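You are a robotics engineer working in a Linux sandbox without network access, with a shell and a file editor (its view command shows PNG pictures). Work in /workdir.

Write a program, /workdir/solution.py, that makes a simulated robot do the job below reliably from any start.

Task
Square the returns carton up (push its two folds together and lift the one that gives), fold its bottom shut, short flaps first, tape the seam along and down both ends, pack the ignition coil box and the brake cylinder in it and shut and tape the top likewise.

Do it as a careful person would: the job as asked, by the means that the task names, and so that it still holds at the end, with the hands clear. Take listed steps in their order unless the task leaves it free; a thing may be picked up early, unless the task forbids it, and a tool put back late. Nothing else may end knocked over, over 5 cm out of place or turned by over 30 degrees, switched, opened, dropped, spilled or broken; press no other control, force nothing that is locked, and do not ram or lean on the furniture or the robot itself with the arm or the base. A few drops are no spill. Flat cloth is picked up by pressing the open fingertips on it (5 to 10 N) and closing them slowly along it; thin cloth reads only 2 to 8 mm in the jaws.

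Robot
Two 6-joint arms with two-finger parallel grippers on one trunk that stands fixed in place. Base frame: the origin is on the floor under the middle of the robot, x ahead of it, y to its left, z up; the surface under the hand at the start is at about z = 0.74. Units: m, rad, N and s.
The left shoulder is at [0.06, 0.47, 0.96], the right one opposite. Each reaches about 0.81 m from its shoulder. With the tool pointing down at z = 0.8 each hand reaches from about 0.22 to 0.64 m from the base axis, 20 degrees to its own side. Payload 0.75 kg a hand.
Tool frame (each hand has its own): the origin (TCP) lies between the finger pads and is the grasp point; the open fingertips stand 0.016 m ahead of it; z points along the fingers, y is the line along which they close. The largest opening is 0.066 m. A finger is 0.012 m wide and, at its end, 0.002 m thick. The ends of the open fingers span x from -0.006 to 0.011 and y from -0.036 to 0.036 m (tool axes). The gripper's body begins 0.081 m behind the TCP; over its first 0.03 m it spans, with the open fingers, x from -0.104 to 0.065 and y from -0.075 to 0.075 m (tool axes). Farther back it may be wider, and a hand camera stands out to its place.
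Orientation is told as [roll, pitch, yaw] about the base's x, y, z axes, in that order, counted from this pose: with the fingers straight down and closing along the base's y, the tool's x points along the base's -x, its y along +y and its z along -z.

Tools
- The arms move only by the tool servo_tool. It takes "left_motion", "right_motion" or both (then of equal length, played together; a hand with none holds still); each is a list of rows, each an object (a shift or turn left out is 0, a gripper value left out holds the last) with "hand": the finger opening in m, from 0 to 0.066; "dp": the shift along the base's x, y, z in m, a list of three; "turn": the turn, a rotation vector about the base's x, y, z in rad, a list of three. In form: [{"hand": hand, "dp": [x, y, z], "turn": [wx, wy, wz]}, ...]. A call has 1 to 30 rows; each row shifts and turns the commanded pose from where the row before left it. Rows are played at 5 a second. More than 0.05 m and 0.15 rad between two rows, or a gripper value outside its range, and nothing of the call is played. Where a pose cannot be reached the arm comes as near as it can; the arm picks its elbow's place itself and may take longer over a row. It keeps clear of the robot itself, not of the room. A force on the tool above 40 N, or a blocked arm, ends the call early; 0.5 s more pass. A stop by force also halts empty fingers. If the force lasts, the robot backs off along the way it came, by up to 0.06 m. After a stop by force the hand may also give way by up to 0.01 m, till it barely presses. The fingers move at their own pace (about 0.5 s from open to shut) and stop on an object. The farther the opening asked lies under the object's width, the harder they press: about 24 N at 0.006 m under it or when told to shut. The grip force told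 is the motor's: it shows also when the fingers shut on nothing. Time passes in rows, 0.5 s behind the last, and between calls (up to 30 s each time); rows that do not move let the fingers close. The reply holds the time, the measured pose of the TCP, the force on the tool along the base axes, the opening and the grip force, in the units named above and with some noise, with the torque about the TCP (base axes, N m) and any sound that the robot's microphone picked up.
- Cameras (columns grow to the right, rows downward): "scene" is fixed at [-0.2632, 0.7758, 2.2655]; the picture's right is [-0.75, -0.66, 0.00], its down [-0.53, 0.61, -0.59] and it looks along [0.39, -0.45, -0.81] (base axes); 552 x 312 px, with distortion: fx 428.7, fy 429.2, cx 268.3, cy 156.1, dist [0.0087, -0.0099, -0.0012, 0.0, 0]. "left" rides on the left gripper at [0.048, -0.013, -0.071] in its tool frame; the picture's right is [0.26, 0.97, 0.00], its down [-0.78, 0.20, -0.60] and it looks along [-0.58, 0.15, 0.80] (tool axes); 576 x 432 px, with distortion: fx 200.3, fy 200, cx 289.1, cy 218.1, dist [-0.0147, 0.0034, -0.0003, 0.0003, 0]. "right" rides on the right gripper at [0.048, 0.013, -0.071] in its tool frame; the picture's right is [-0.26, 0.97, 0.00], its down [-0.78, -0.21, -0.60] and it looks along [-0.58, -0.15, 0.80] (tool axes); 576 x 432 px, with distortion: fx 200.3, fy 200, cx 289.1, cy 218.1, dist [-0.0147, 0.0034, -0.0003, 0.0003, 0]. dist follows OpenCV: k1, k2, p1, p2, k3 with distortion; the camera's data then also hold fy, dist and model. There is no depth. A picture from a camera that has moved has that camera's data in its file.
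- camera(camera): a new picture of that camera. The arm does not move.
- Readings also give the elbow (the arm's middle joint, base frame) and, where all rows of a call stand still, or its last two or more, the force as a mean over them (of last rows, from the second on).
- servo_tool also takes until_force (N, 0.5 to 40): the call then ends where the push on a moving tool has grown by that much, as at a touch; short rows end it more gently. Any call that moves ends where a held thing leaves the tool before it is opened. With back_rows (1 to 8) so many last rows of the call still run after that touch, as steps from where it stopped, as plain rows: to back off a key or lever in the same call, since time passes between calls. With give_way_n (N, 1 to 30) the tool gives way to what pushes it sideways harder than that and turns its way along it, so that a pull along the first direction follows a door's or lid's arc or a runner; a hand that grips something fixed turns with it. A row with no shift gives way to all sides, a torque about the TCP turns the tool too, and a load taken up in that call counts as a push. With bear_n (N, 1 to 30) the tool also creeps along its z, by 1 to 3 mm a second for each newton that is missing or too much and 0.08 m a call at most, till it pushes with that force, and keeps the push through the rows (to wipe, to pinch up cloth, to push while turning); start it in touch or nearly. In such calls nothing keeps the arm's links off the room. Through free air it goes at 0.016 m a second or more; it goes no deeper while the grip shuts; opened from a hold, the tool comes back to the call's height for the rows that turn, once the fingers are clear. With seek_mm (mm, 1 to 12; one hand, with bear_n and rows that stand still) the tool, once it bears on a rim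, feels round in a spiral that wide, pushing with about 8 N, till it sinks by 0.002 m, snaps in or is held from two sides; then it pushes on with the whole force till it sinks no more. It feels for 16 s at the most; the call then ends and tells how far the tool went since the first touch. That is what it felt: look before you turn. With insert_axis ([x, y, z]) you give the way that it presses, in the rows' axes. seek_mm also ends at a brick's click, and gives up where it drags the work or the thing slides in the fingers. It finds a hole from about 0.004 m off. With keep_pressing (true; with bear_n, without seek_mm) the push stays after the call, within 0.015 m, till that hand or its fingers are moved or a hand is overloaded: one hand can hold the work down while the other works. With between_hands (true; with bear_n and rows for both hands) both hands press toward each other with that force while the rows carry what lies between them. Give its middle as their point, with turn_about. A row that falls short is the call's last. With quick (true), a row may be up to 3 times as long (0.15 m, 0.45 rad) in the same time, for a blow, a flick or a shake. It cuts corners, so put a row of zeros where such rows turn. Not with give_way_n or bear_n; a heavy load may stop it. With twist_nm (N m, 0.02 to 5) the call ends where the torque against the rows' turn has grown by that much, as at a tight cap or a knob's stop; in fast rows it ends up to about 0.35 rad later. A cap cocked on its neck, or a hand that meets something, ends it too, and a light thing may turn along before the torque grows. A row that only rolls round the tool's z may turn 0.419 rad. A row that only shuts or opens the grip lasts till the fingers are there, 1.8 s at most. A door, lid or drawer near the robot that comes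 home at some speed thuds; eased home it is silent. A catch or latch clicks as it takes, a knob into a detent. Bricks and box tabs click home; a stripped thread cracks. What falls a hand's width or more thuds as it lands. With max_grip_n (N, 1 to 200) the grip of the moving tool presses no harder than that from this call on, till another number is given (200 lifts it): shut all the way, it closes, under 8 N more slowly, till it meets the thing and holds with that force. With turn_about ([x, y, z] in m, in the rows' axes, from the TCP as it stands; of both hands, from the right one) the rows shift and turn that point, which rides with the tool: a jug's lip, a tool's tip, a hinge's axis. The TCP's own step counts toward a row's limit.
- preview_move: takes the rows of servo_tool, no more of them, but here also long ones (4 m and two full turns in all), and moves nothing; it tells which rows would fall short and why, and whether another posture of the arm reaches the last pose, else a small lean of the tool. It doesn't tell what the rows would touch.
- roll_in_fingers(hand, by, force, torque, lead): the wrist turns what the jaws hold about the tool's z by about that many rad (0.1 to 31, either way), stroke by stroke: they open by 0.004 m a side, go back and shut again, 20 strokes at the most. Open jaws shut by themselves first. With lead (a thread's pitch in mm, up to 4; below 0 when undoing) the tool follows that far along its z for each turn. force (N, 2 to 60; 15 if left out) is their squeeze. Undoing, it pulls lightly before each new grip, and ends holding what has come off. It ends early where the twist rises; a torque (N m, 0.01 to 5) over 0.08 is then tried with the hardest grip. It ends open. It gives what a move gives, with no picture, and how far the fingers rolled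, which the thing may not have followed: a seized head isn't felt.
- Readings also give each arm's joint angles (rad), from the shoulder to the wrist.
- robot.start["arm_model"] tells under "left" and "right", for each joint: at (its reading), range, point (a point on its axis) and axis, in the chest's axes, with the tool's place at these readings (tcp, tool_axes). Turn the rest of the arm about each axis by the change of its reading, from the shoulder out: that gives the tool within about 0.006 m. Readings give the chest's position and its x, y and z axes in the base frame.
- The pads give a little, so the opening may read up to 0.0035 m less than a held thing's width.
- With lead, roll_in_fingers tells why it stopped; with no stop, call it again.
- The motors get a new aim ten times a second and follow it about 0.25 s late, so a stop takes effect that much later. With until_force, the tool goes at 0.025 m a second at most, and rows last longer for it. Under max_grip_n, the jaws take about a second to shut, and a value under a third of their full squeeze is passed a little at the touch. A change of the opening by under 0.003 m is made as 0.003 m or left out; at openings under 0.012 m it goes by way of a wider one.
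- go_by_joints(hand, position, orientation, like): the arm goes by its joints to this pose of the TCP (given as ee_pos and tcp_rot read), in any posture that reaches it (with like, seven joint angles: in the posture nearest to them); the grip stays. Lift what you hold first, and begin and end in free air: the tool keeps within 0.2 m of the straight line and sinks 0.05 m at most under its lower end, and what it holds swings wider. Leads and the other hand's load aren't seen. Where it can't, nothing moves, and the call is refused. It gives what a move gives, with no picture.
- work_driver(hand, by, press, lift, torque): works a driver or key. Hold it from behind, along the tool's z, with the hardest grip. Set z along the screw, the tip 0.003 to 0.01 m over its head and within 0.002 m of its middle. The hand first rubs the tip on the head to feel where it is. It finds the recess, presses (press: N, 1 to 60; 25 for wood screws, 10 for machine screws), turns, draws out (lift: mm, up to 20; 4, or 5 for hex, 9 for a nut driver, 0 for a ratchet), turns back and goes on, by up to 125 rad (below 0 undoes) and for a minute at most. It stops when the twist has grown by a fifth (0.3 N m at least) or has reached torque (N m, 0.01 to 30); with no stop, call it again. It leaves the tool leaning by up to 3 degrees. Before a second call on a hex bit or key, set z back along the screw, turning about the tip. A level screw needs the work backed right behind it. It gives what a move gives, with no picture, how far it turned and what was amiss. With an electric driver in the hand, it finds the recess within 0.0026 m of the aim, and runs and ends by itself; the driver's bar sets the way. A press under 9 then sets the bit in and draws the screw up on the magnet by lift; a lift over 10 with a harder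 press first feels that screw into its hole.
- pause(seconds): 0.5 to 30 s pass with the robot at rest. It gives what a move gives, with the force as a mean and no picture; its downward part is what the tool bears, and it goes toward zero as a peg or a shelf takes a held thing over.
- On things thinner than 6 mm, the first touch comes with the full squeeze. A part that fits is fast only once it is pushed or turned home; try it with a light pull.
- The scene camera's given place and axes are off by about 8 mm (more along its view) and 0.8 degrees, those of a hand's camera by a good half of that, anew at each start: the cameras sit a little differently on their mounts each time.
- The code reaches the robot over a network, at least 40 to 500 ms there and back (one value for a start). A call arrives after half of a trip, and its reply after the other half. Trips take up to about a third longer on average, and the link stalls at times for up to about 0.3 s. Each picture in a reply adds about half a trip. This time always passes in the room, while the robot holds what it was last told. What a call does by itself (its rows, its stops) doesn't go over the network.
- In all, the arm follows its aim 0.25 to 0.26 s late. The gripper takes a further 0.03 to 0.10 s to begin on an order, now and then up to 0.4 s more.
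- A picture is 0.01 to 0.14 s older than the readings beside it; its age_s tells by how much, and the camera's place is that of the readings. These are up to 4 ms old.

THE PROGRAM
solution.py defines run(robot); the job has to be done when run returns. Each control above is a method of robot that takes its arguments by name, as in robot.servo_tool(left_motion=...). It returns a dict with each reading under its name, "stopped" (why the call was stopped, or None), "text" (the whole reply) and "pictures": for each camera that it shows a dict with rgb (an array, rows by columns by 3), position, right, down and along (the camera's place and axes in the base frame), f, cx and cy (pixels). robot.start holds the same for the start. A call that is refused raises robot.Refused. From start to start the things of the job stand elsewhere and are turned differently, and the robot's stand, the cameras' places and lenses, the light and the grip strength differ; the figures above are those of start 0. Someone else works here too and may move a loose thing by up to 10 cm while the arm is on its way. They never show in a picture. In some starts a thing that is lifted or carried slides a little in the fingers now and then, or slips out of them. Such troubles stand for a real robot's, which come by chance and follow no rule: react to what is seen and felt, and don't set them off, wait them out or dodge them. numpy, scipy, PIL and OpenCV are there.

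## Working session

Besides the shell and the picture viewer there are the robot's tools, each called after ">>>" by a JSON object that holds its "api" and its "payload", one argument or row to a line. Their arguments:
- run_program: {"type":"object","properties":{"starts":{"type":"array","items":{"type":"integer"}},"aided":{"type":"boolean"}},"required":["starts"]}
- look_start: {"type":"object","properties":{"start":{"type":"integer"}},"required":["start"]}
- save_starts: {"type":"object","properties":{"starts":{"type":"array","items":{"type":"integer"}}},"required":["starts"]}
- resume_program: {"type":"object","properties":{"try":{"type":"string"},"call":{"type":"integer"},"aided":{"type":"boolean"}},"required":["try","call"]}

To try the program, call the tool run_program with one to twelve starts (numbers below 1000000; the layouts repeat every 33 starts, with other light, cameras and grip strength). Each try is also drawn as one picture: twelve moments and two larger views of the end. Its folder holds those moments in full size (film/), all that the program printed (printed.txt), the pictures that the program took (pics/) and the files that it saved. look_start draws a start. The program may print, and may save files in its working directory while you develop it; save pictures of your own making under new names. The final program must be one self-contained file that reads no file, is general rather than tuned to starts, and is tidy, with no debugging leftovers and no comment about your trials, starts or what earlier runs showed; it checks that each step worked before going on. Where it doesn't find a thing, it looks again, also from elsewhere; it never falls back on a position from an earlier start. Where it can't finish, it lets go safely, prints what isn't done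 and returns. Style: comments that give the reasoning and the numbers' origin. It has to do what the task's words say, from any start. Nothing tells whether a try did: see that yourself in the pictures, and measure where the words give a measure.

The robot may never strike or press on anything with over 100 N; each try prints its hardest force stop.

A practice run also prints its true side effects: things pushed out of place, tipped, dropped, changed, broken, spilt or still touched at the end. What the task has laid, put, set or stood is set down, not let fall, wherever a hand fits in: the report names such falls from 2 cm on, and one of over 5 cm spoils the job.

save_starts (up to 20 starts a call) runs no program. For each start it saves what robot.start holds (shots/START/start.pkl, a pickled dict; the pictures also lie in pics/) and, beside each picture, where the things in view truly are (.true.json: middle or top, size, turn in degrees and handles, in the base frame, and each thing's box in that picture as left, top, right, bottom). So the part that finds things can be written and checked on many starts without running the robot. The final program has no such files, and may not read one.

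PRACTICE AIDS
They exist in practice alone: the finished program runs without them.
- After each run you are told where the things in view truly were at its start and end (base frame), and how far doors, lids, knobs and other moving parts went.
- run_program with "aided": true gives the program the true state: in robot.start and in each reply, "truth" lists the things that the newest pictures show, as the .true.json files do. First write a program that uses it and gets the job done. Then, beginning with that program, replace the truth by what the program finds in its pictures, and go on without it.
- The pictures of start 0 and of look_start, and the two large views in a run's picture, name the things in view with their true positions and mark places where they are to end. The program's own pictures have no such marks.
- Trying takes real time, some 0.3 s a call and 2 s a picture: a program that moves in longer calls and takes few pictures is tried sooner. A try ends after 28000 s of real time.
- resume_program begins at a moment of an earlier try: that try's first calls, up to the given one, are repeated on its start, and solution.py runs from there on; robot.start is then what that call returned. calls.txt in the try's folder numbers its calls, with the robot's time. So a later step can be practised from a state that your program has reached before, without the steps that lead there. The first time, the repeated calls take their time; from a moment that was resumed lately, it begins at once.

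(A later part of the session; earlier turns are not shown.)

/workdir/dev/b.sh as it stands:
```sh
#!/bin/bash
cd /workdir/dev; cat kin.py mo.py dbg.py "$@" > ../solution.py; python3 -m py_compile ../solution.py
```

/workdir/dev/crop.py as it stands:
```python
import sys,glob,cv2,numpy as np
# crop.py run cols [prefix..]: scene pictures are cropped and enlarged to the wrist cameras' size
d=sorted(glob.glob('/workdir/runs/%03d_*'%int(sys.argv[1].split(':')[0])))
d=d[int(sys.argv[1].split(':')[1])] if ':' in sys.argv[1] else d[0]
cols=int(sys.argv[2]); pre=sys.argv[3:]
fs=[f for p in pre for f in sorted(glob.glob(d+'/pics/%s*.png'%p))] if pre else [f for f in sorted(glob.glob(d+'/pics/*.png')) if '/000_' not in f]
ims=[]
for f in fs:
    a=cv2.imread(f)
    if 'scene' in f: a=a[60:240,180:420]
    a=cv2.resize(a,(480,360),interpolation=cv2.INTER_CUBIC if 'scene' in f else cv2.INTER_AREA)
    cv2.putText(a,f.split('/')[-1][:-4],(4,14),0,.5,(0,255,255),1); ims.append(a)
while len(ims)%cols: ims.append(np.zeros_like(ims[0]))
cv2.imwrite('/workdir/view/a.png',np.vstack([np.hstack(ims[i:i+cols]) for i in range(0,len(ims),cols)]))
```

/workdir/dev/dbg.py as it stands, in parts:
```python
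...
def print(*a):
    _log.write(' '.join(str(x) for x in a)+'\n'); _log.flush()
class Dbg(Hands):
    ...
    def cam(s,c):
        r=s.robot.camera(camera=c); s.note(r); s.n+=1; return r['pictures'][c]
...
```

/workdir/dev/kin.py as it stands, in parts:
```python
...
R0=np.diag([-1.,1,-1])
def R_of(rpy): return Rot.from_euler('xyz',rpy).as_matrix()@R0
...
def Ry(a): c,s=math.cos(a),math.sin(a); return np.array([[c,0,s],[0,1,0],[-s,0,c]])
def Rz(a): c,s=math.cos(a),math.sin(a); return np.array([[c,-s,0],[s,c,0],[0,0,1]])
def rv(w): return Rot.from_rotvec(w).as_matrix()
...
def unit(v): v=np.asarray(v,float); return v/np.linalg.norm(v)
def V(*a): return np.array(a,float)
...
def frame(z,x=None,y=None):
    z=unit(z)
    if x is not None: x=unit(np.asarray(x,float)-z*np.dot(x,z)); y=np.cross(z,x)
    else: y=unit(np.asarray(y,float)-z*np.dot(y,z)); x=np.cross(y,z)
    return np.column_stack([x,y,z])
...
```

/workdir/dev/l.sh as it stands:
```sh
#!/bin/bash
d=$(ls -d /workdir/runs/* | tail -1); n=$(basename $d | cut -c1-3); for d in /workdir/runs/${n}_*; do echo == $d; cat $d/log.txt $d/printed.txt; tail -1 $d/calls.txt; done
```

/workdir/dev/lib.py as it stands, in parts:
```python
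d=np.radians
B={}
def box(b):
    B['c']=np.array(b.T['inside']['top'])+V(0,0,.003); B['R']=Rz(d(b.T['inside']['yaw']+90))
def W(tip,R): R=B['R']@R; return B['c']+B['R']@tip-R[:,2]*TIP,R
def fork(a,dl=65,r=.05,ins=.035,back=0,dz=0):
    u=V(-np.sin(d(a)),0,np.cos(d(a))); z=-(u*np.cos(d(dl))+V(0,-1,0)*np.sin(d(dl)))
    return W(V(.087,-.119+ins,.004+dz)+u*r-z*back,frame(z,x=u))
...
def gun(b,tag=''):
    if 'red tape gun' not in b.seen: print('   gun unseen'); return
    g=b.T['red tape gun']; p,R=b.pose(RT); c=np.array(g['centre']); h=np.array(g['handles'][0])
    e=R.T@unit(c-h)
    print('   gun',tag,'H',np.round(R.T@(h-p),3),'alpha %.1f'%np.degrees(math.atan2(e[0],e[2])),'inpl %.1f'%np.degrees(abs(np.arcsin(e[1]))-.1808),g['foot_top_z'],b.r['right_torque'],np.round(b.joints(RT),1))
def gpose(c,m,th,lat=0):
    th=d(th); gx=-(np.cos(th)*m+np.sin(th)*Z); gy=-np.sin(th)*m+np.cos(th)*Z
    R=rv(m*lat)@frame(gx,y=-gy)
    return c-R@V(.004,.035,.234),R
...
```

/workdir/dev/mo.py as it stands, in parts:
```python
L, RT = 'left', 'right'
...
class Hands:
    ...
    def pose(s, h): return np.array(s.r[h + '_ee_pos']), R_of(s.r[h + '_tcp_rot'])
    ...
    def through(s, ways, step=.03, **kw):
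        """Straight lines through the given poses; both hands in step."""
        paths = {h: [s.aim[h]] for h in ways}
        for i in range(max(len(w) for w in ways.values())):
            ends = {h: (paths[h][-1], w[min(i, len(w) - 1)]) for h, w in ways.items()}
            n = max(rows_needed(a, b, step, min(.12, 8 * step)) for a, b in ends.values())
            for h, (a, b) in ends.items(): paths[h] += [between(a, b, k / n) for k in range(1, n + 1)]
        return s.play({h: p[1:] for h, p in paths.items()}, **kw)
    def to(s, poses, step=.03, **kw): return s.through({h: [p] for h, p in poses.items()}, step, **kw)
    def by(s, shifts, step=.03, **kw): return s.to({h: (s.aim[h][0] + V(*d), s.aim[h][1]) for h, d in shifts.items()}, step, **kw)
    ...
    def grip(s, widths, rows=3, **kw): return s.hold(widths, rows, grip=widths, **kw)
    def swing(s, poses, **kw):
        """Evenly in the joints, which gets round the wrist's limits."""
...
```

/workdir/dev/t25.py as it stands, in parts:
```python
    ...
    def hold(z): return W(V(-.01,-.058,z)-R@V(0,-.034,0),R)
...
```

View /workdir/view/a.png

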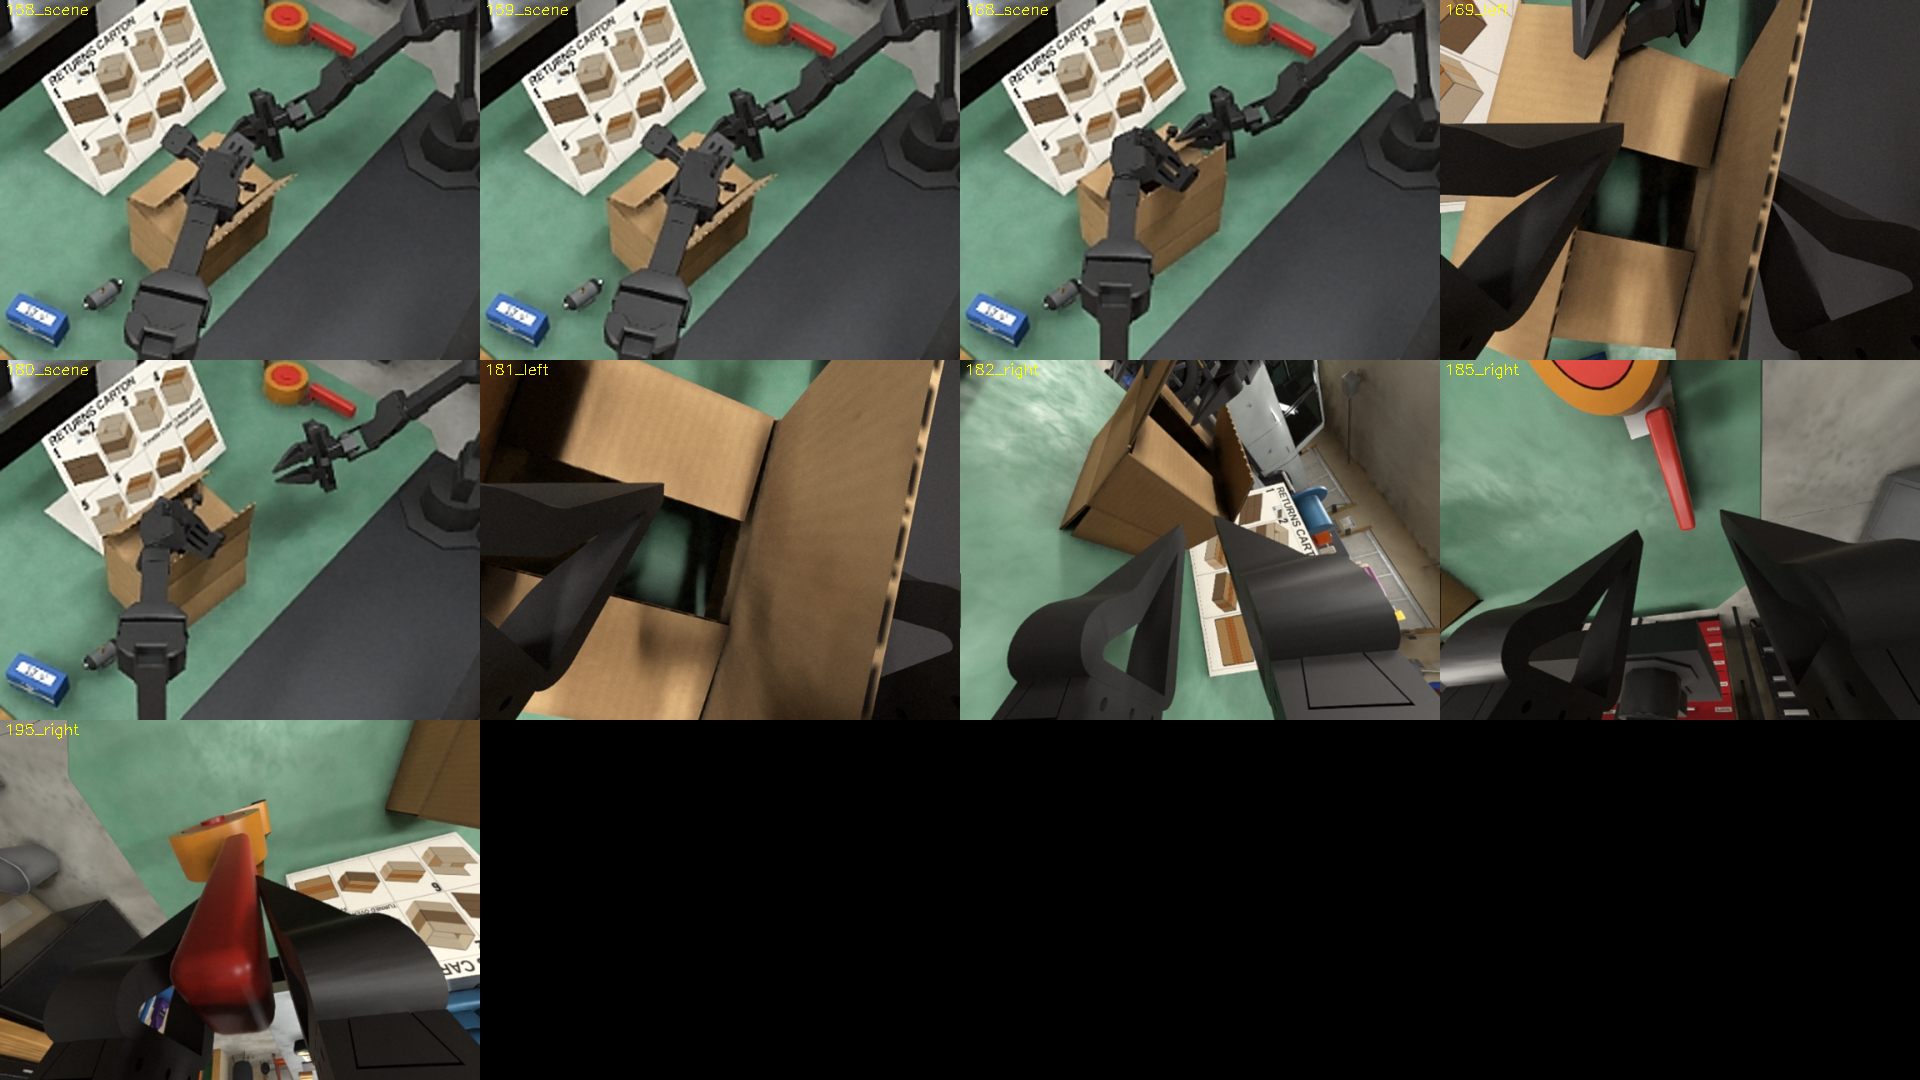

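```bash
cd /workdir
cat >> dev/lib.py <<'EOF'
def forkL(a,dl=65,r=.05,ins=.035,back=0,dz=0):
    u=V(np.sin(d(a)),0,np.cos(d(a))); z=-(u*np.cos(d(dl))+V(0,1,0)*np.sin(d(dl)))
    return W(V(-.087,.119-ins,.004+dz)+u*r-z*back,frame(z,x=u))
def getgun(b):
    H=V(.472,-.642,.769); R=R_of([0,0,np.pi]); b.quiet=True
    b.swing({RT:(V(.42,-.45,1.02),R0)})
    b.swing({RT:(H+V(0,0,.14),R)},grip={RT:.05},free=True); b.cam(RT)
    b.to({RT:(H+V(0,0,.03),R)},free=True); b.by({RT:(0,0,-.06)},step=.004,until_force=7); z=b.pose(RT)[0][2]
    b.to({RT:(V(H[0],H[1],z+.012),R)},step=.01); b.grip({RT:0},5)
    b.by({RT:(.02,0,.30)},step=.012)
    b.to({RT:(b.aim[RT][0]+V(-.03,0,0),Ry(-d(22))@R)}); b.quiet=False
    b.swing({RT:(V(.40,-.45,1.08),R0)}); gun(b)
EOF
cat > dev/t26.py <<'EOF'
def run(robot):
    b=Dbg(robot); b.cam('scene'); box(b)
    R=frame(V(0,-np.cos(d(55)),-np.sin(d(55))),x=Z); y=.02
    def P(x,z): return W(V(x+.033,y,z),R)
    b.swing({L:forkL(-32,back=.11)},grip={L:.045},free=True)
    b.to({L:forkL(-32,back=.05)},free=True); b.to({L:forkL(-32)},step=.012); b.grip({L:0},4)
    for a0,a1 in [(-32,0),(0,30),(30,55),(55,72)]:
        b.through({L:[forkL(a) for a in np.linspace(a0,a1,6)[1:]]})
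    b.hold([L],15); b.cam('scene')
    b.through({L:[forkL(a) for a in (65,55,45,38)]}); b.grip({L:.025})
    b.to({L:forkL(38,back=.06)},step=.01); b.to({L:forkL(38,back=.1,dz=.03)})
    b.swing({L:P(-.06,.11)},grip={L:.066},free=True)
    b.to({L:P(-.06,.05)},step=.012); b.to({L:P(-.028,.048)},step=.008)
    b.cam('scene'); b.cam(L)
    b.to({L:P(-.03,.035)},step=.005);b.to({L:P(-.033,.02)},step=.005)
    new=dict(B); B['c']=V(.339,.009,.924); B['R']=Rz(d(-2))
    b.to({RT:fork(62)},grip={RT:.02},step=.002)
    b.to({RT:fork(62,back=.03)},step=.008);b.to({RT:fork(62,back=.06)},step=.008); b.to({RT:fork(62,back=.13)})
    B.update(new)
    for z in (.01,.002,-.004): b.to({L:P(-.033,z)},step=.005)
    b.cam('scene'); b.cam(L); b.cam(RT)
    getgun(b); b.cam('scene')
EOF
dev/b.sh lib.py t26.py
```

```text
(no output)
```

>>> {"api": "resume_program", "payload": {
  "try": "039_start0",
  "call": 127,
  "aided": true
}}

```text
start 0: the program ran to its end; ended at 267 s after 43 calls; force stops 0; side effects: returns back bottom is still touched; returns front bottom is still touched; picture: runs/042_start0/film.png
truly, at the start (base frame, m): returns carton middle [0.352, -0.065, 0.742], turned -90.0 degrees; ignition coil box middle [0.461, 0.373, 0.767], turned -166.0 degrees; returns carton inside top [0.307, -0.065, 0.828], turned -90.0 degrees; brake cylinder middle [0.409, 0.245, 0.763], turned 80.0 degrees; returns carton left wall middle [0.352, -0.03, 0.749], turned to 2.0 degrees (shut 90.0, open 0.0); returns carton left bottom flap middle [0.262, -0.03, 0.749], turned to 0.0 degrees (shut 90.0, open 0.0); returns carton front bottom flap middle [0.258, -0.065, 0.742], turned to 0.0 degrees (shut 90.0, open 0.0); returns carton left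 top flap middle [0.442, -0.03, 0.749], turned to 0.0 degrees (shut 90.0, open 0.0); returns carton front top flap middle [0.446, -0.065, 0.742], turned to 0.0 degrees (shut 90.0, open 0.0); returns carton back wall middle [0.352, -0.235, 0.752], turned to 178.0 degrees (shut 90.0, open 0.0); returns carton back bottom flap middle [0.258, -0.235, 0.752], turned to 0.0 degrees (shut 90.0, open 0.0); returns carton back top flap middle [0.446, -0.235, 0.752], turned to 0.0 degrees (shut 90.0, open 0.0); carton leaflet middle [0.682, -0.15, 0.873], turned -90.0 degrees
truly, at the end (base frame, m): returns carton middle [0.274, 0.021, 0.876], turned -96.0 degrees; ignition coil box middle [0.461, 0.373, 0.767], turned -166.0 degrees; returns carton inside top [0.36, 0.011, 0.921], turned -96.0 degrees; brake cylinder middle [0.409, 0.245, 0.763], turned 80.0 degrees; returns carton left bottom flap middle [0.368, 0.086, 0.924], turned to 89.4 degrees (shut 90.0, open 0.0); returns carton front bottom flap middle [0.316, 0.016, 0.937], turned to 76.8 degrees (shut 90.0, open 0.0); returns carton back bottom flap middle [0.404, 0.0, 0.936], turned to 77.6 degrees (shut 90.0, open 0.0); returns carton right bottom flap middle [0.353, -0.07, 0.924], turned to 89.5 degrees (shut 90.0, open 0.0); returns carton left wall middle [0.374, 0.129, 0.876], turned to 87.9 degrees (shut 90.0, open 0.0); returns carton back wall middle [0.446, -0.005, 0.876], turned to 92.1 degrees (shut 90.0, open 0.0); returns carton right wall middle [0.347, -0.113, 0.876], turned to 87.9 degrees (shut 90.0, open 0.0); returns carton front top flap middle [0.274, 0.021, 0.783], turned to -0.0 degrees (shut 90.0, open 0.0); returns carton back top flap middle [0.444, -0.005, 0.783], turned to 2.2 degrees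 (shut 90.0, open 0.0); returns carton right top flap middle [0.346, -0.113, 0.787], turned to 0.0 degrees (shut 90.0, open 0.0); carton leaflet middle [0.682, -0.15, 0.873], turned -90.0 degrees; red tape gun middle [0.547, -0.645, 0.769], turned -1.0 degrees
truly, parts that move: returns carton left wall turns from 90 (shut) to 0 (open) degrees: 2 at the start, 2 to 88.6 on the way, 87.9 at the end; returns carton left bottom flap turns from 90 (shut) to 0 (open) degrees: 0 at the start, 0 to 89.6 on the way, 89.4 at the end; returns carton front bottom flap turns from 90 (shut) to 0 (open) degrees: 0 at the start, -32.5 to 81.9 on the way, 76.8 at the end; returns carton left top flap turns from 90 (shut) to 0 (open) degrees: 0 at the start, 0 to 0 on the way, -0 at the end; returns carton front top flap turns from 90 (shut) to 0 (open) degrees: 0 at the start, 0 to 0.7 on the way, -0 at the end; returns carton back wall turns from 90 (shut) to 0 (open) degrees: 178 at the start, 91.4 to 178 on the way, 92.1 at the end; returns carton back bottom flap turns from 90 (shut) to 0 (open) degrees: 0 at the start, 0 to 82.7 on the way, 77.6 at the end; returns carton back top flap turns from 90 (shut) to 0 (open) degrees: 0 at the start, 0 to 2.9 on the way, 2.2 at the end
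```

```bash
cd /workdir && dev/l.sh; python3 dev/crop.py 42 3 17 18 19 20
```

```text
== /workdir/runs/042_start0
#2 t201 L(222,223,1024) e0,-1,9 r1 F5,-2,0 w45 c[.35,.016,.921] y-4 W87.7 b:l87,r89,f-32,b62 t:l0,r0,f0,b1
#3 t202 L(230,170,997) e-2,1,3 r1 F-3,3,-1 w45 c[.351,.016,.921] y-4 W87.7 b:l87,r89,f-32,b62 t:l0,r0,f0,b1
#4 t204 L(241,122,977) e1,0,1 r1 F-3,5,0 w45 c[.351,.016,.921] y-4 W87.7 b:l87,r89,f-32,b62 t:l0,r0,f0,b1
#5 t205 L(241,121,976) e1,-2,0 r1 F-4,4,1 w3 c[.355,.014,.922] y-5 W87.7 b:l87,r89,f-29,b63 t:l0,r0,f0,b2
#6 t207 L(269,119,984) e-1,-1,0 r1 F-6,5,-1 w3 c[.355,.013,.924] y-5 W87.7 b:l87,r89,f-3,b64 t:l0,r0,f0,b1
#7 t209 L(296,115,977) e-2,-3,0 r2 F-7,3,1 w3 c[.355,.012,.924] y-5 W88.3 b:l88,r89,f26,b64 t:l0,r0,f0,b1
#8 t210 L(314,113,961) e-3,-4,1 r2 F-7,2,2 w3 c[.356,.01,.923] y-5 W88.6 b:l88,r89,f49,b64 t:l0,r0,f0,b1
#9 t212 L(321,113,946) e-3,-4,0 r2 F-7,2,2 w3 c[.356,.011,.923] y-5 W88.5 b:l89,r89,f66,b64 t:l0,r0,f0,b1
#10 t215 L(322,113,946) e-2,-4,0 r2 F-6,2,2 w3 c[.356,.01,.923] y-5 W88.5 b:l89,r89,f66,b64 t:l0,r0,f0,b1
#12 t218 L(307,117,972) e2,-1,-1 r0 F9,-4,-4 w3 c[.357,.013,.924] y-6 W87.7 b:l89,r89,f36,b65 t:l0,r0,f0,b0
#13 t219 L(306,117,971) e1,-1,-1 r1 F-1,1,0 w24 c[.357,.013,.922] y-6 W87.7 b:l89,r89,f36,b63 t:l0,r0,f0,b2
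#14 t221 L(325,169,993) e1,-2,0 r1 F0,0,-4 w24 c[.357,.013,.922] y-6 W87.7 b:l89,r89,f36,b63 t:l0,r0,f0,b2
#15 t222 L(339,205,1037) e2,-1,1 r1 F0,-1,-4 w24 c[.357,.013,.922] y-6 W87.7 b:l89,r89,f36,b63 t:l0,r0,f0,b2
#16 t225 L(324,46,1048) e-1,-1,1 r0 F-6,7,-1 w66 c[.357,.013,.922] y-6 W87.7 b:l89,r89,f36,b63 t:l0,r0,f0,b2
#17 t226 L(326,45,989) e1,-2,2 r0 F0,-2,3 w66 c[.357,.013,.922] y-6 W87.7 b:l89,r89,f36,b63 t:l0,r0,f0,b2
#18 t228 L(352,40,986) e-5,-5,1 r0 F-8,6,-1 w66 c[.36,.011,.922] y-6 W88.1 b:l89,r89,f46,b63 t:l0,r0,f0,b3
#21 t229 L(354,40,977) e-1,-4,5 r0 F0,0,7 w66 c[.36,.012,.921] y-6 W87.8 b:l89,r89,f52,b63 t:l0,r0,f0,b2
#22 t231 L(355,40,968) e3,-5,11 r2 F2,-1,13 w66 c[.36,.012,.921] y-6 W87.8 b:l89,r89,f59,b64 t:l0,r0,f0,b2
#23 t232 R(376,-96,945) e3,-5,-9 r1 F-1,-1,-6 w20 c[.36,.012,.921] y-6 W87.8 b:l89,r89,f60,b65 t:l0,r0,f0,b2
#24 t233 R(365,-122,951) e5,-5,-10 r1 F5,5,-4 w20 c[.36,.012,.921] y-6 W87.8 b:l89,r89,f60,b65 t:l0,r0,f0,b2
#25 t235 R(352,-149,957) e4,-5,-10 r1 F5,5,-4 w20 c[.36,.012,.921] y-6 W87.8 b:l89,r89,f60,b66 t:l0,r0,f0,b2
#26 t236 R(324,-212,972) e5,-5,-9 r1 F4,3,-3 w20 c[.36,.012,.921] y-6 W87.8 b:l89,r89,f60,b66 t:l0,r0,f0,b2
#27 t237 L(356,40,963) e4,-5,16 r2 F2,-1,13 w66 c[.36,.012,.921] y-6 W87.8 b:l89,r89,f65,b69 t:l0,r0,f0,b2
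#28 t238 L(358,39,956) e6,-6,17 r2 F2,-2,14 w65 c[.36,.012,.921] y-6 W87.8 b:l89,r89,f72,b74 t:l0,r0,f0,b2
#29 t239 L(358,39,950) e6,-6,17 r2 F1,-1,15 w65 c[.36,.012,.921] y-6 W87.8 b:l90,r90,f79,b80 t:l0,r0,f0,b2
  NOTE ["stopped in row 13 (right hand): the force on the tool changed by as much as was asked; the commanded pose now lies on the row's line, as far along as the tool got"]
  NOTE ['stopped in row 9 (right hand): the held thing left the tool; the commanded pose is now the measured one']
#42 t267 R(403,-450,1088) e3,0,7 r1 F0,0,-4 w0 c[.36,.011,.921] y-6 W87.9 b:l89,r90,f77,b78 t:r0,f0
   gun  H [-0.057 -0.214  0.315] alpha -90.9 inpl -0.5 [0.74, 0.798] [0.09, -0.19, 0.0] [ 0.  -0.   1.5  0.   1.7  0.1]
170 267.1 s camera
```

View /workdir/view/a.png

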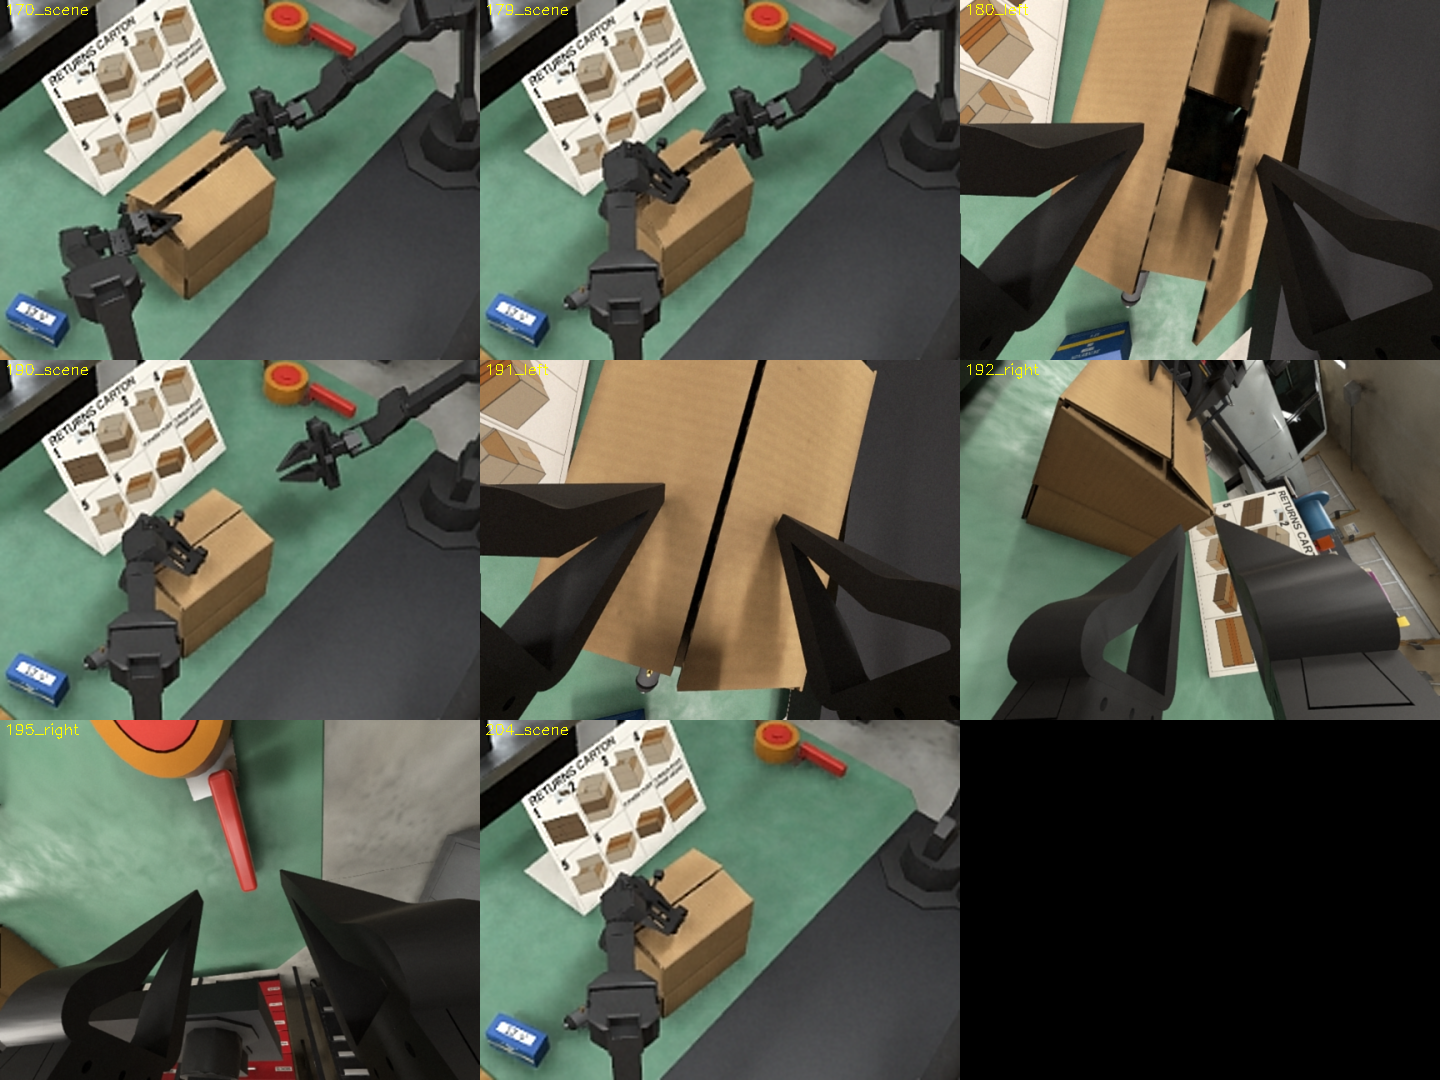

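```bash
cd /workdir
cat > dev/t27.py <<'EOF'
def run(robot):
    b=Dbg(robot); b.cam('scene'); box(b)
    R=frame(V(0,-np.cos(d(55)),-np.sin(d(55))),x=Z); y=.02
    def P(x,z): return W(V(x+.033,y,z),R)
    b.to({L:P(-.033,-.016)},step=.005)
    getgun(b); b.cam('scene')
    m=B['R']@V(0,1,0)
    def G(y,z,th=120): return gpose(B['c']+B['R']@V(0,y,z),m,th)
    b.swing({RT:G(-.18,.0)},free=True); b.to({RT:G(-.16,-.045)},free=True); gun(b); b.cam(RT)
    b.to({RT:G(-.136,-.045)},step=.004); gun(b); b.to({RT:G(-.126,-.045)},step=.004); gun(b); b.cam(RT)
    b.to({RT:G(-.126,-.02)},step=.004); gun(b)
    b.to({RT:G(-.126,.004)},step=.004); gun(b); b.cam(RT)
    b.through({RT:[G(-.124,.012),G(-.115,.014),G(-.10,.01)]},step=.004); gun(b)
    b.to({RT:G(-.06,.008)},step=.005); gun(b); b.cam(RT); b.cam(L); b.cam('scene')
EOF
dev/b.sh lib.py t27.py; sed -n 157,161p runs/042_start0/calls.txt
```

```text
157 239.1 s camera
158 239.2 s camera
159 239.3 s camera
160 243.7 s servo_tool
161 249.4 s servo_tool
```

>>> {"api": "resume_program", "payload": {
  "try": "042_start0",
  "call": 159,
  "aided": true
}}

```text
start 0: the program ran to its end; ended at 287 s after 27 calls; force stops 0; side effects: returns back bottom is still touched; returns front bottom is still touched; returns gun is still touched; picture: runs/043_start0/film.png
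truly, at the start (base frame, m): returns carton middle [0.352, -0.065, 0.742], turned -90.0 degrees; ignition coil box middle [0.461, 0.373, 0.767], turned -166.0 degrees; returns carton inside top [0.307, -0.065, 0.828], turned -90.0 degrees; brake cylinder middle [0.409, 0.245, 0.763], turned 80.0 degrees; returns carton left wall middle [0.352, -0.03, 0.749], turned to 2.0 degrees (shut 90.0, open 0.0); returns carton left bottom flap middle [0.262, -0.03, 0.749], turned to 0.0 degrees (shut 90.0, open 0.0); returns carton front bottom flap middle [0.258, -0.065, 0.742], turned to 0.0 degrees (shut 90.0, open 0.0); returns carton left top flap middle [0.442, -0.03, 0.749], turned to 0.0 degrees (shut 90.0, open 0.0); returns carton front top flap middle [0.446, -0.065, 0.742], turned to 0.0 degrees (shut 90.0, open 0.0); returns carton back wall middle [0.352, -0.235, 0.752], turned to 178.0 degrees (shut 90.0, open 0.0); returns carton back bottom flap middle [0.258, -0.235, 0.752], turned to 0.0 degrees (shut 90.0, open 0.0); returns carton back top flap middle [0.446, -0.235, 0.752], turned to 0.0 degrees (shut 90.0, open 0.0); carton leaflet middle [0.682, -0.15, 0.873], turned -90.0 degrees
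truly, at the end (base frame, m): returns carton middle [0.297, 0.061, 0.876], turned -96.0 degrees; ignition coil box middle [0.461, 0.373, 0.767], turned -166.0 degrees; returns carton inside top [0.383, 0.052, 0.921], turned -96.0 degrees; brake cylinder middle [0.409, 0.245, 0.763], turned 80.0 degrees; returns carton back bottom flap middle [0.426, 0.042, 0.931], turned to 85.2 degrees (shut 90.0, open 0.0); returns carton front bottom flap middle [0.34, 0.057, 0.93], turned to 85.7 degrees (shut 90.0, open 0.0); returns carton right bottom flap middle [0.376, -0.029, 0.924], turned to 89.6 degrees (shut 90.0, open 0.0); returns carton left bottom flap middle [0.39, 0.128, 0.924], turned to 89.6 degrees (shut 90.0, open 0.0); returns carton back wall middle [0.469, 0.037, 0.876], turned to 92.1 degrees (shut 90.0, open 0.0); red tape gun middle [0.348, -0.184, 1.017], turned 79.0 degrees; returns carton right wall middle [0.37, -0.072, 0.876], turned to 87.9 degrees (shut 90.0, open 0.0); returns carton left wall middle [0.396, 0.17, 0.876], turned to 87.9 degrees (shut 90.0, open 0.0); returns carton front top flap middle [0.296, 0.061, 0.783], turned to -0.5 degrees (shut 90.0, open 0.0); returns carton right top flap middle [0.37, -0.072, 0.787], turned to 0.0 degrees (shut 90.0, open 0.0); returns carton left top flap middle [0.396, 0.17, 0.787], turned to -0.0 degrees (shut 90.0, open 0.0); carton leaflet middle [0.682, -0.15, 0.873], turned -90.0 degrees
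truly, parts that move: returns carton left wall turns from 90 (shut) to 0 (open) degrees: 2 at the start, 2 to 88.6 on the way, 87.9 at the end; returns carton left bottom flap turns from 90 (shut) to 0 (open) degrees: 0 at the start, 0 to 90 on the way, 89.6 at the end; returns carton front bottom flap turns from 90 (shut) to 0 (open) degrees: 0 at the start, -32.5 to 90.3 on the way, 85.7 at the end; returns carton left top flap turns from 90 (shut) to 0 (open) degrees: 0 at the start, 0 to 0 on the way, -0 at the end; returns carton front top flap turns from 90 (shut) to 0 (open) degrees: 0 at the start, -7.8 to 0.3 on the way, -0.5 at the end; returns carton back wall turns from 90 (shut) to 0 (open) degrees: 178 at the start, 91.4 to 178 on the way, 92.1 at the end; returns carton back bottom flap turns from 90 (shut) to 0 (open) degrees: 0 at the start, 0 to 90.3 on the way, 85.2 at the end; returns carton back top flap turns from 90 (shut) to 0 (open) degrees: 0 at the start, 0 to 10.1 on the way, 1.6 at the end
```

```bash
cd /workdir && dev/l.sh; ls runs/043*/pics | grep png | tr '\n' ' '; python3 dev/crop.py 43 3 $(ls runs/043*/pics | grep png | tail -6 | cut -c1-3)
```

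```text
== /workdir/runs/043_start0
#2 t241 L(368,39,938) e5,-2,17 r3 F-9,9,27 w65 c[.371,.01,.92] y-6 W87.8 b:l90,r90,f90,b90 t:l0,r0,f-7,b9
  NOTE ["stopped in row 13 (right hand): the force on the tool changed by as much as was asked; the commanded pose now lies on the row's line, as far along as the tool got"]
#12 t272 R(403,-450,1081) e3,0,1 r2 F3,0,-7 w22 c[.373,.008,.921] y-6 W88.1 b:l90,r90,f86,b86 t:l0,r0,f-1,b9
   gun  H [0.007 0.001 0.005] alpha -2.7 inpl -2.2 [0.826, 1.138] [0.16, -0.18, -0.02] [ 0.1 -0.   1.5  0.   1.7  0. ]
#14 t273 R(334,-318,1114) e5,-4,5 r2 F8,0,0 w22 c[.373,.008,.921] y-6 W88.1 b:l90,r90,f86,b86 t:l0,r0,f-1,b9
#15 t274 R(332,-295,1066) e0,-1,2 r0 F1,0,-1 w22 c[.373,.008,.921] y-6 W88.1 b:l90,r90,f86,b86 t:l0,r0,f-1,b9
   gun  H [0.006 0.004 0.002] alpha -2.2 inpl -2.4 [0.814, 1.142] [-0.36, 0.11, 0.09] [ 0.3 -0.3  1.9  0.5  1.3  0.3]
#17 t276 R(336,-274,1061) e2,-4,-3 r0 F-8,-5,-6 w22 c[.373,.008,.921] y-6 W88.1 b:l90,r90,f86,b86 t:l0,r0,f-1,b9
   gun  H [0.006 0.005 0.002] alpha -2.0 inpl 1.3 [0.805, 1.136] [-0.49, 0.28, 0.06] [ 0.4 -0.2  1.9  0.5  1.3  0.4]
#18 t277 R(337,-265,1060) e1,-5,-4 r0 F-6,-5,-7 w23 c[.373,.008,.921] y-6 W88.1 b:l90,r90,f85,b85 t:l0,r0,f-1,b9
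   gun  H [0.006 0.005 0.003] alpha -2.2 inpl 3.8 [0.802, 1.134] [-0.55, 0.26, 0.09] [ 0.4 -0.2  1.9  0.5  1.2  0.4]
#20 t280 R(337,-264,1084) e1,-3,-5 r1 F0,-2,-10 w23 c[.373,.008,.921] y-6 W88.1 b:l90,r90,f85,b85 t:l0,r0,f-1,b9
   gun  H [0.006 0.005 0.003] alpha -2.0 inpl 4.3 [0.826, 1.158] [-0.46, -0.05, -0.1] [ 0.4 -0.2  1.8  0.5  1.3  0.4]
#21 t282 R(338,-264,1109) e2,-3,-4 r0 F-5,-4,-8 w23 c[.373,.008,.921] y-6 W88.1 b:l90,r90,f85,b85 t:l0,r0,f-1,b9
   gun  H [0.007 0.005 0.003] alpha -2.1 inpl 4.9 [0.851, 1.183] [-0.38, -0.04, -0.11] [ 0.4 -0.2  1.7  0.5  1.4  0.5]
  NOTE ['heard: rip']
#23 t284 R(345,-248,1113) e7,-14,-6 r2 F-6,-10,-7 w23 c[.378,.018,.921] y-6 W87.7 b:l90,r90,f85,b85 t:l0,r0,f-1,b6
   gun  H [0.008 0.004 0.003] alpha -1.5 inpl 4.6 [0.853, 1.186] [-1.48, 0.42, 0.07] [ 0.4 -0.2  1.7  0.4  1.4  0.5]
  NOTE ['heard: rip']
#24 t287 R(351,-209,1110) e8,-14,-7 r3 F-7,-12,-8 w24 c[.383,.051,.921] y-6 W87.9 b:l90,r90,f86,b85 t:l0,r0,f0,b2
   gun  H [0.007 0.004 0.003] alpha -0.7 inpl 5.9 [0.85, 1.183] [-1.68, 0.35, 0.08] [ 0.5 -0.1  1.6  0.4  1.3  0.6]
186 287.0 s camera
194_right.png 195_scene.png 199_right.png 209_scene.png 212_right.png 215_right.png 218_right.png 222_right.png 223_left.png 224_scene.png 
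```

View /workdir/view/a.png

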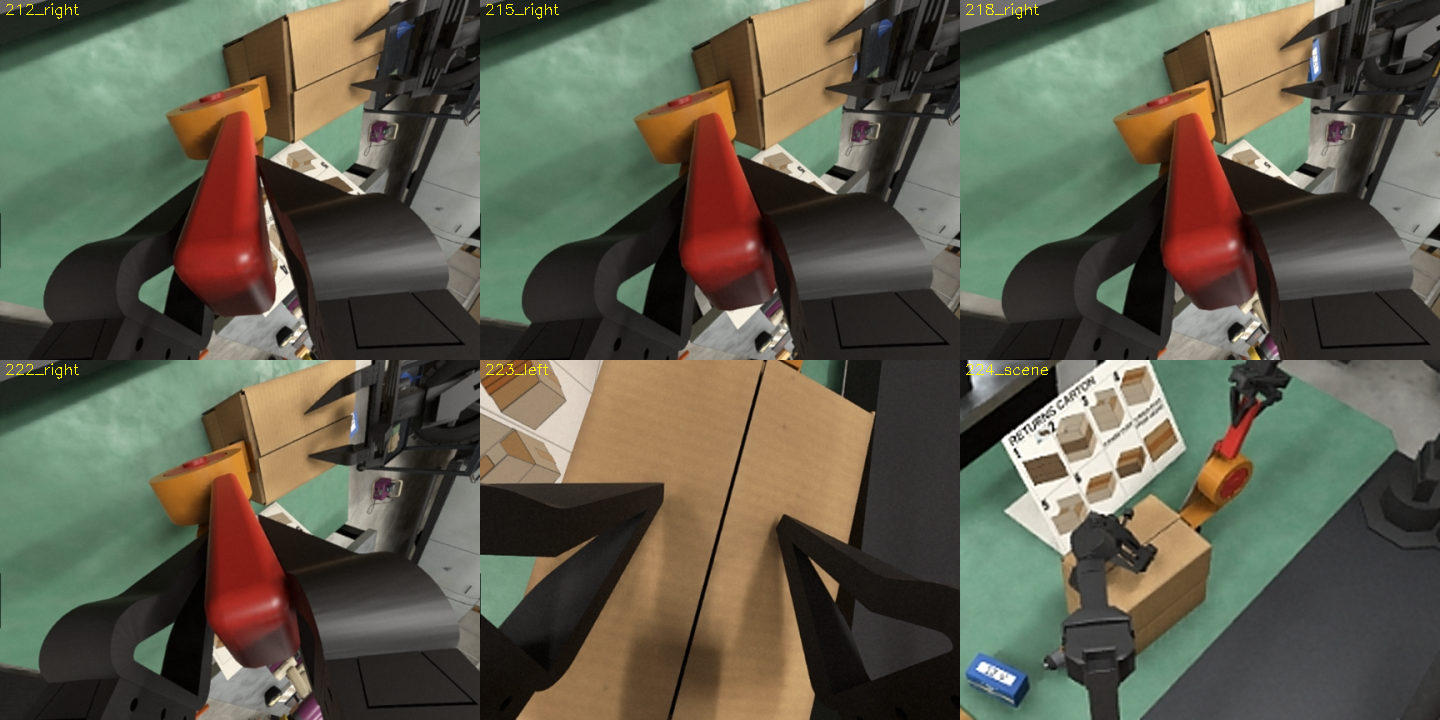

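```bash
cd /workdir && cat >> dev/lib.py <<'EOF'
def roller(b,pr=True):
    if 'red tape gun' not in b.seen: print('   gun unseen'); return
    g=b.T['red tape gun']; p,R=b.pose(RT); c=np.array(g['centre']); h=np.array(g['handles'][0])
    e=unit(c-h); n=unit(R[:,0]-e*(R[:,0]@e)); gx=rv(-n*.1808)@e; gy=np.cross(n,gx)
    r=h+.234*gx-.033*gy; c0=np.array(b.T['inside']['top'])+V(0,0,.003); Rb=Rz(d(b.T['inside']['yaw']+90))
    o=Rb.T@(r-c0); a=-Rb.T@gx
    if pr: print('     roller',np.round(o*1000),'th %.0f lat %.0f'%(np.degrees(math.atan2(a[2],a[1])),np.degrees(a[0])),'blade',np.round(1000*Rb.T@(h+.223*gx-.01*gy-c0))[1:])
    return o
EOF
cat > dev/t27.py <<'EOF'
def run(robot):
    b=Dbg(robot); b.cam('scene'); box(b); b.cam(RT)
    m=B['R']@V(0,1,0)
    def G(y,z,th=120): return gpose(B['c']+B['R']@V(0,y,z),m,th)
    def go(y,z,th=120,step=.004): b.to({RT:G(y,z,th)},step=step); roller(b)
    go(-.14,-.03); go(-.128,-.03); go(-.12,-.03); go(-.12,-.01); go(-.12,.01); go(-.12,.03); b.cam(RT)
    go(-.115,.04); go(-.10,.04); go(-.09,.03); go(-.08,.02); b.cam(RT); b.cam(L); b.cam('scene')
    go(-.06,.015); go(-.04,.015);  b.cam(RT); b.cam(L); b.cam('scene')
EOF
dev/b.sh lib.py t27.py; sed -n 170,176p runs/043_start0/calls.txt
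```

```text
170 265.9 s servo_tool
171 271.7 s servo_tool
172 271.8 s camera
173 273.4 s servo_tool
174 274.3 s servo_tool
175 274.4 s camera
176 276.2 s servo_tool
```

>>> {"api": "resume_program", "payload": {
  "try": "043_start0",
  "call": 175,
  "aided": true
}}

```text
start 0: the program ran to its end; ended at 294 s after 21 calls; force stops 0; side effects: returns front bottom is still touched; returns gun is still touched; picture: runs/044_start0/film.png
truly, at the start (base frame, m): returns carton middle [0.352, -0.065, 0.742], turned -90.0 degrees; ignition coil box middle [0.461, 0.373, 0.767], turned -166.0 degrees; returns carton inside top [0.307, -0.065, 0.828], turned -90.0 degrees; brake cylinder middle [0.409, 0.245, 0.763], turned 80.0 degrees; returns carton left wall middle [0.352, -0.03, 0.749], turned to 2.0 degrees (shut 90.0, open 0.0); returns carton left bottom flap middle [0.262, -0.03, 0.749], turned to 0.0 degrees (shut 90.0, open 0.0); returns carton front bottom flap middle [0.258, -0.065, 0.742], turned to 0.0 degrees (shut 90.0, open 0.0); returns carton left top flap middle [0.442, -0.03, 0.749], turned to 0.0 degrees (shut 90.0, open 0.0); returns carton front top flap middle [0.446, -0.065, 0.742], turned to 0.0 degrees (shut 90.0, open 0.0); returns carton back wall middle [0.352, -0.235, 0.752], turned to 178.0 degrees (shut 90.0, open 0.0); returns carton back bottom flap middle [0.258, -0.235, 0.752], turned to 0.0 degrees (shut 90.0, open 0.0); returns carton back top flap middle [0.446, -0.235, 0.752], turned to 0.0 degrees (shut 90.0, open 0.0); carton leaflet middle [0.682, -0.15, 0.873], turned -90.0 degrees
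truly, at the end (base frame, m): returns carton middle [0.292, 0.1, 0.876], turned -96.0 degrees; ignition coil box middle [0.461, 0.373, 0.767], turned -166.0 degrees; returns carton inside top [0.378, 0.091, 0.921], turned -96.0 degrees; brake cylinder middle [0.41, 0.255, 0.763], turned 82.0 degrees; returns carton right bottom flap middle [0.37, 0.013, 0.924], turned to 89.6 degrees (shut 90.0, open 0.0); returns carton back bottom flap middle [0.422, 0.086, 0.929], turned to 87.7 degrees (shut 90.0, open 0.0); returns carton front bottom flap middle [0.335, 0.096, 0.929], turned to 87.5 degrees (shut 90.0, open 0.0); returns carton right wall middle [0.365, -0.03, 0.876], turned to 89.9 degrees (shut 90.0, open 0.0); returns carton back wall middle [0.465, 0.081, 0.876], turned to 90.1 degrees (shut 90.0, open 0.0); red tape gun middle [0.359, -0.141, 1.036], turned 84.0 degrees; returns carton left bottom flap middle [0.387, 0.169, 0.924], turned to 89.6 degrees (shut 90.0, open 0.0); returns carton right top flap middle [0.365, -0.03, 0.787], turned to 0.0 degrees (shut 90.0, open 0.0); returns carton left wall middle [0.392, 0.212, 0.876], turned to 89.9 degrees (shut 90.0, open 0.0); returns carton front top flap middle [0.292, 0.1, 0.783], turned to 0.0 degrees (shut 90.0, open 0.0); returns carton left top flap middle [0.391, 0.21, 0.787], turned to 3.0 degrees (shut 90.0, open 0.0); carton leaflet middle [0.682, -0.15, 0.873], turned -90.0 degrees
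truly, parts that move: returns carton left wall turns from 90 (shut) to 0 (open) degrees: 2 at the start, 2 to 90 on the way, 89.9 at the end; returns carton left bottom flap turns from 90 (shut) to 0 (open) degrees: 0 at the start, 0 to 90 on the way, 89.6 at the end; returns carton front bottom flap turns from 90 (shut) to 0 (open) degrees: 0 at the start, 0 to 90.3 on the way, 87.5 at the end; returns carton left top flap turns from 90 (shut) to 0 (open) degrees: 0 at the start, 0 to 3 on the way, 3 at the end; returns carton front top flap turns from 90 (shut) to 0 (open) degrees: 0 at the start, -7.8 to 0.1 on the way, 0 at the end; returns carton back wall turns from 90 (shut) to 0 (open) degrees: 178 at the start, 90 to 178 on the way, 90.1 at the end; returns carton back bottom flap turns from 90 (shut) to 0 (open) degrees: 0 at the start, 0 to 90.3 on the way, 87.7 at the end; returns carton back top flap turns from 90 (shut) to 0 (open) degrees: 0 at the start, 0 to 0 on the way, 0 at the end
```

```bash
cd /workdir && dev/l.sh; python3 dev/crop.py 44 3 $(ls runs/044*/pics | grep png | tail -6 | cut -c1-3)
```

```text
== /workdir/runs/044_start0
#3 t277 R(347,-281,1071) e0,-2,-8 r1 F-7,-3,-8 w22 c[.373,.008,.921] y-6 W88.1 b:l90,r90,f86,b85 t:r0,f-1
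     roller [   4. -140.  -40.] th 120 lat -1 blade [-165.  -42.]
#4 t278 R(349,-270,1071) e1,-4,-8 r1 F-6,-5,-6 w22 c[.373,.008,.921] y-6 W88.1 b:l90,r90,f85,b85 t:r0,f-1
     roller [   5. -140.  -48.] th 116 lat -1 blade [-166.  -48.]
#5 t279 R(350,-263,1070) e1,-5,-9 r1 F-7,-6,-7 w23 c[.373,.008,.921] y-6 W88.1 b:l90,r90,f85,b85 t:r0,f-1
     roller [   5. -139.  -53.] th 115 lat -1 blade [-165.  -53.]
#6 t281 R(350,-263,1089) e1,-5,-10 r2 F-5,-4,-9 w23 c[.373,.008,.921] y-6 W88 b:l90,r90,f85,b85 t:r0,f-1
     roller [   6. -139.  -34.] th 115 lat -2 blade [-165.  -33.]
#7 t283 R(351,-263,1109) e2,-5,-10 r2 F-7,-6,-10 w23 c[.373,.008,.921] y-6 W88 b:l90,r90,f85,b85 t:r0,f-1
     roller [   5. -139.  -14.] th 115 lat -1 blade [-165.  -14.]
#8 t284 R(352,-260,1131) e3,-2,-8 r1 F-6,-3,-10 w23 c[.373,.009,.921] y-6 W88 b:l90,r90,f85,b85 t:r0,f-1
     roller [   4. -135.    9.] th 115 lat -1 blade [-161.    9.]
#10 t286 R(353,-258,1141) e3,-5,-8 r1 F-6,-4,-8 w23 c[.373,.008,.921] y-6 W88.1 b:l90,r90,f85,b85 t:l0,r0,f-1
     roller [   7. -132.   19.] th 115 lat -2 blade [-157.   20.]
#11 t287 R(354,-241,1143) e3,-3,-6 r1 F-6,-6,-6 w23 c[.372,.009,.921] y-7 W89.9 b:l90,r90,f86,b86 t:l0,r0,f-1
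     roller [   7. -113.   23.] th 116 lat -1 blade [-139.   23.]
  NOTE ['heard: rip']
#12 t288 R(356,-232,1137) e4,-3,-2 r1 F1,-4,6 w22 c[.374,.026,.921] y-6 W90 b:l90,r90,f87,b86 t:l0,r0,f-1
     roller [   6. -113.   23.] th 118 lat -1 blade [-138.   22.]
#13 t290 R(358,-221,1128) e4,-2,-1 r1 F1,-4,5 w22 c[.376,.047,.921] y-6 W89.9 b:l90,r90,f87,b87 t:l0,r0,f0
     roller [   5. -113.   22.] th 122 lat -0 blade [-139.   19.]
#17 t292 R(358,-200,1122) e3,-1,-2 r1 F-6,-6,-1 w22 c[.376,.074,.921] y-6 W89.9 b:l90,r90,f87,b87 t:l0,r0,f0
     roller [   7. -116.   20.] th 123 lat -1 blade [-141.   17.]
#18 t294 R(362,-182,1123) e4,-3,-1 r1 F-6,-8,-2 w22 c[.378,.091,.921] y-6 W89.9 b:l90,r90,f88,b88 t:l3,r0,f0
     roller [   6. -115.   21.] th 123 lat -0 blade [-140.   18.]
196 294.0 s camera
```

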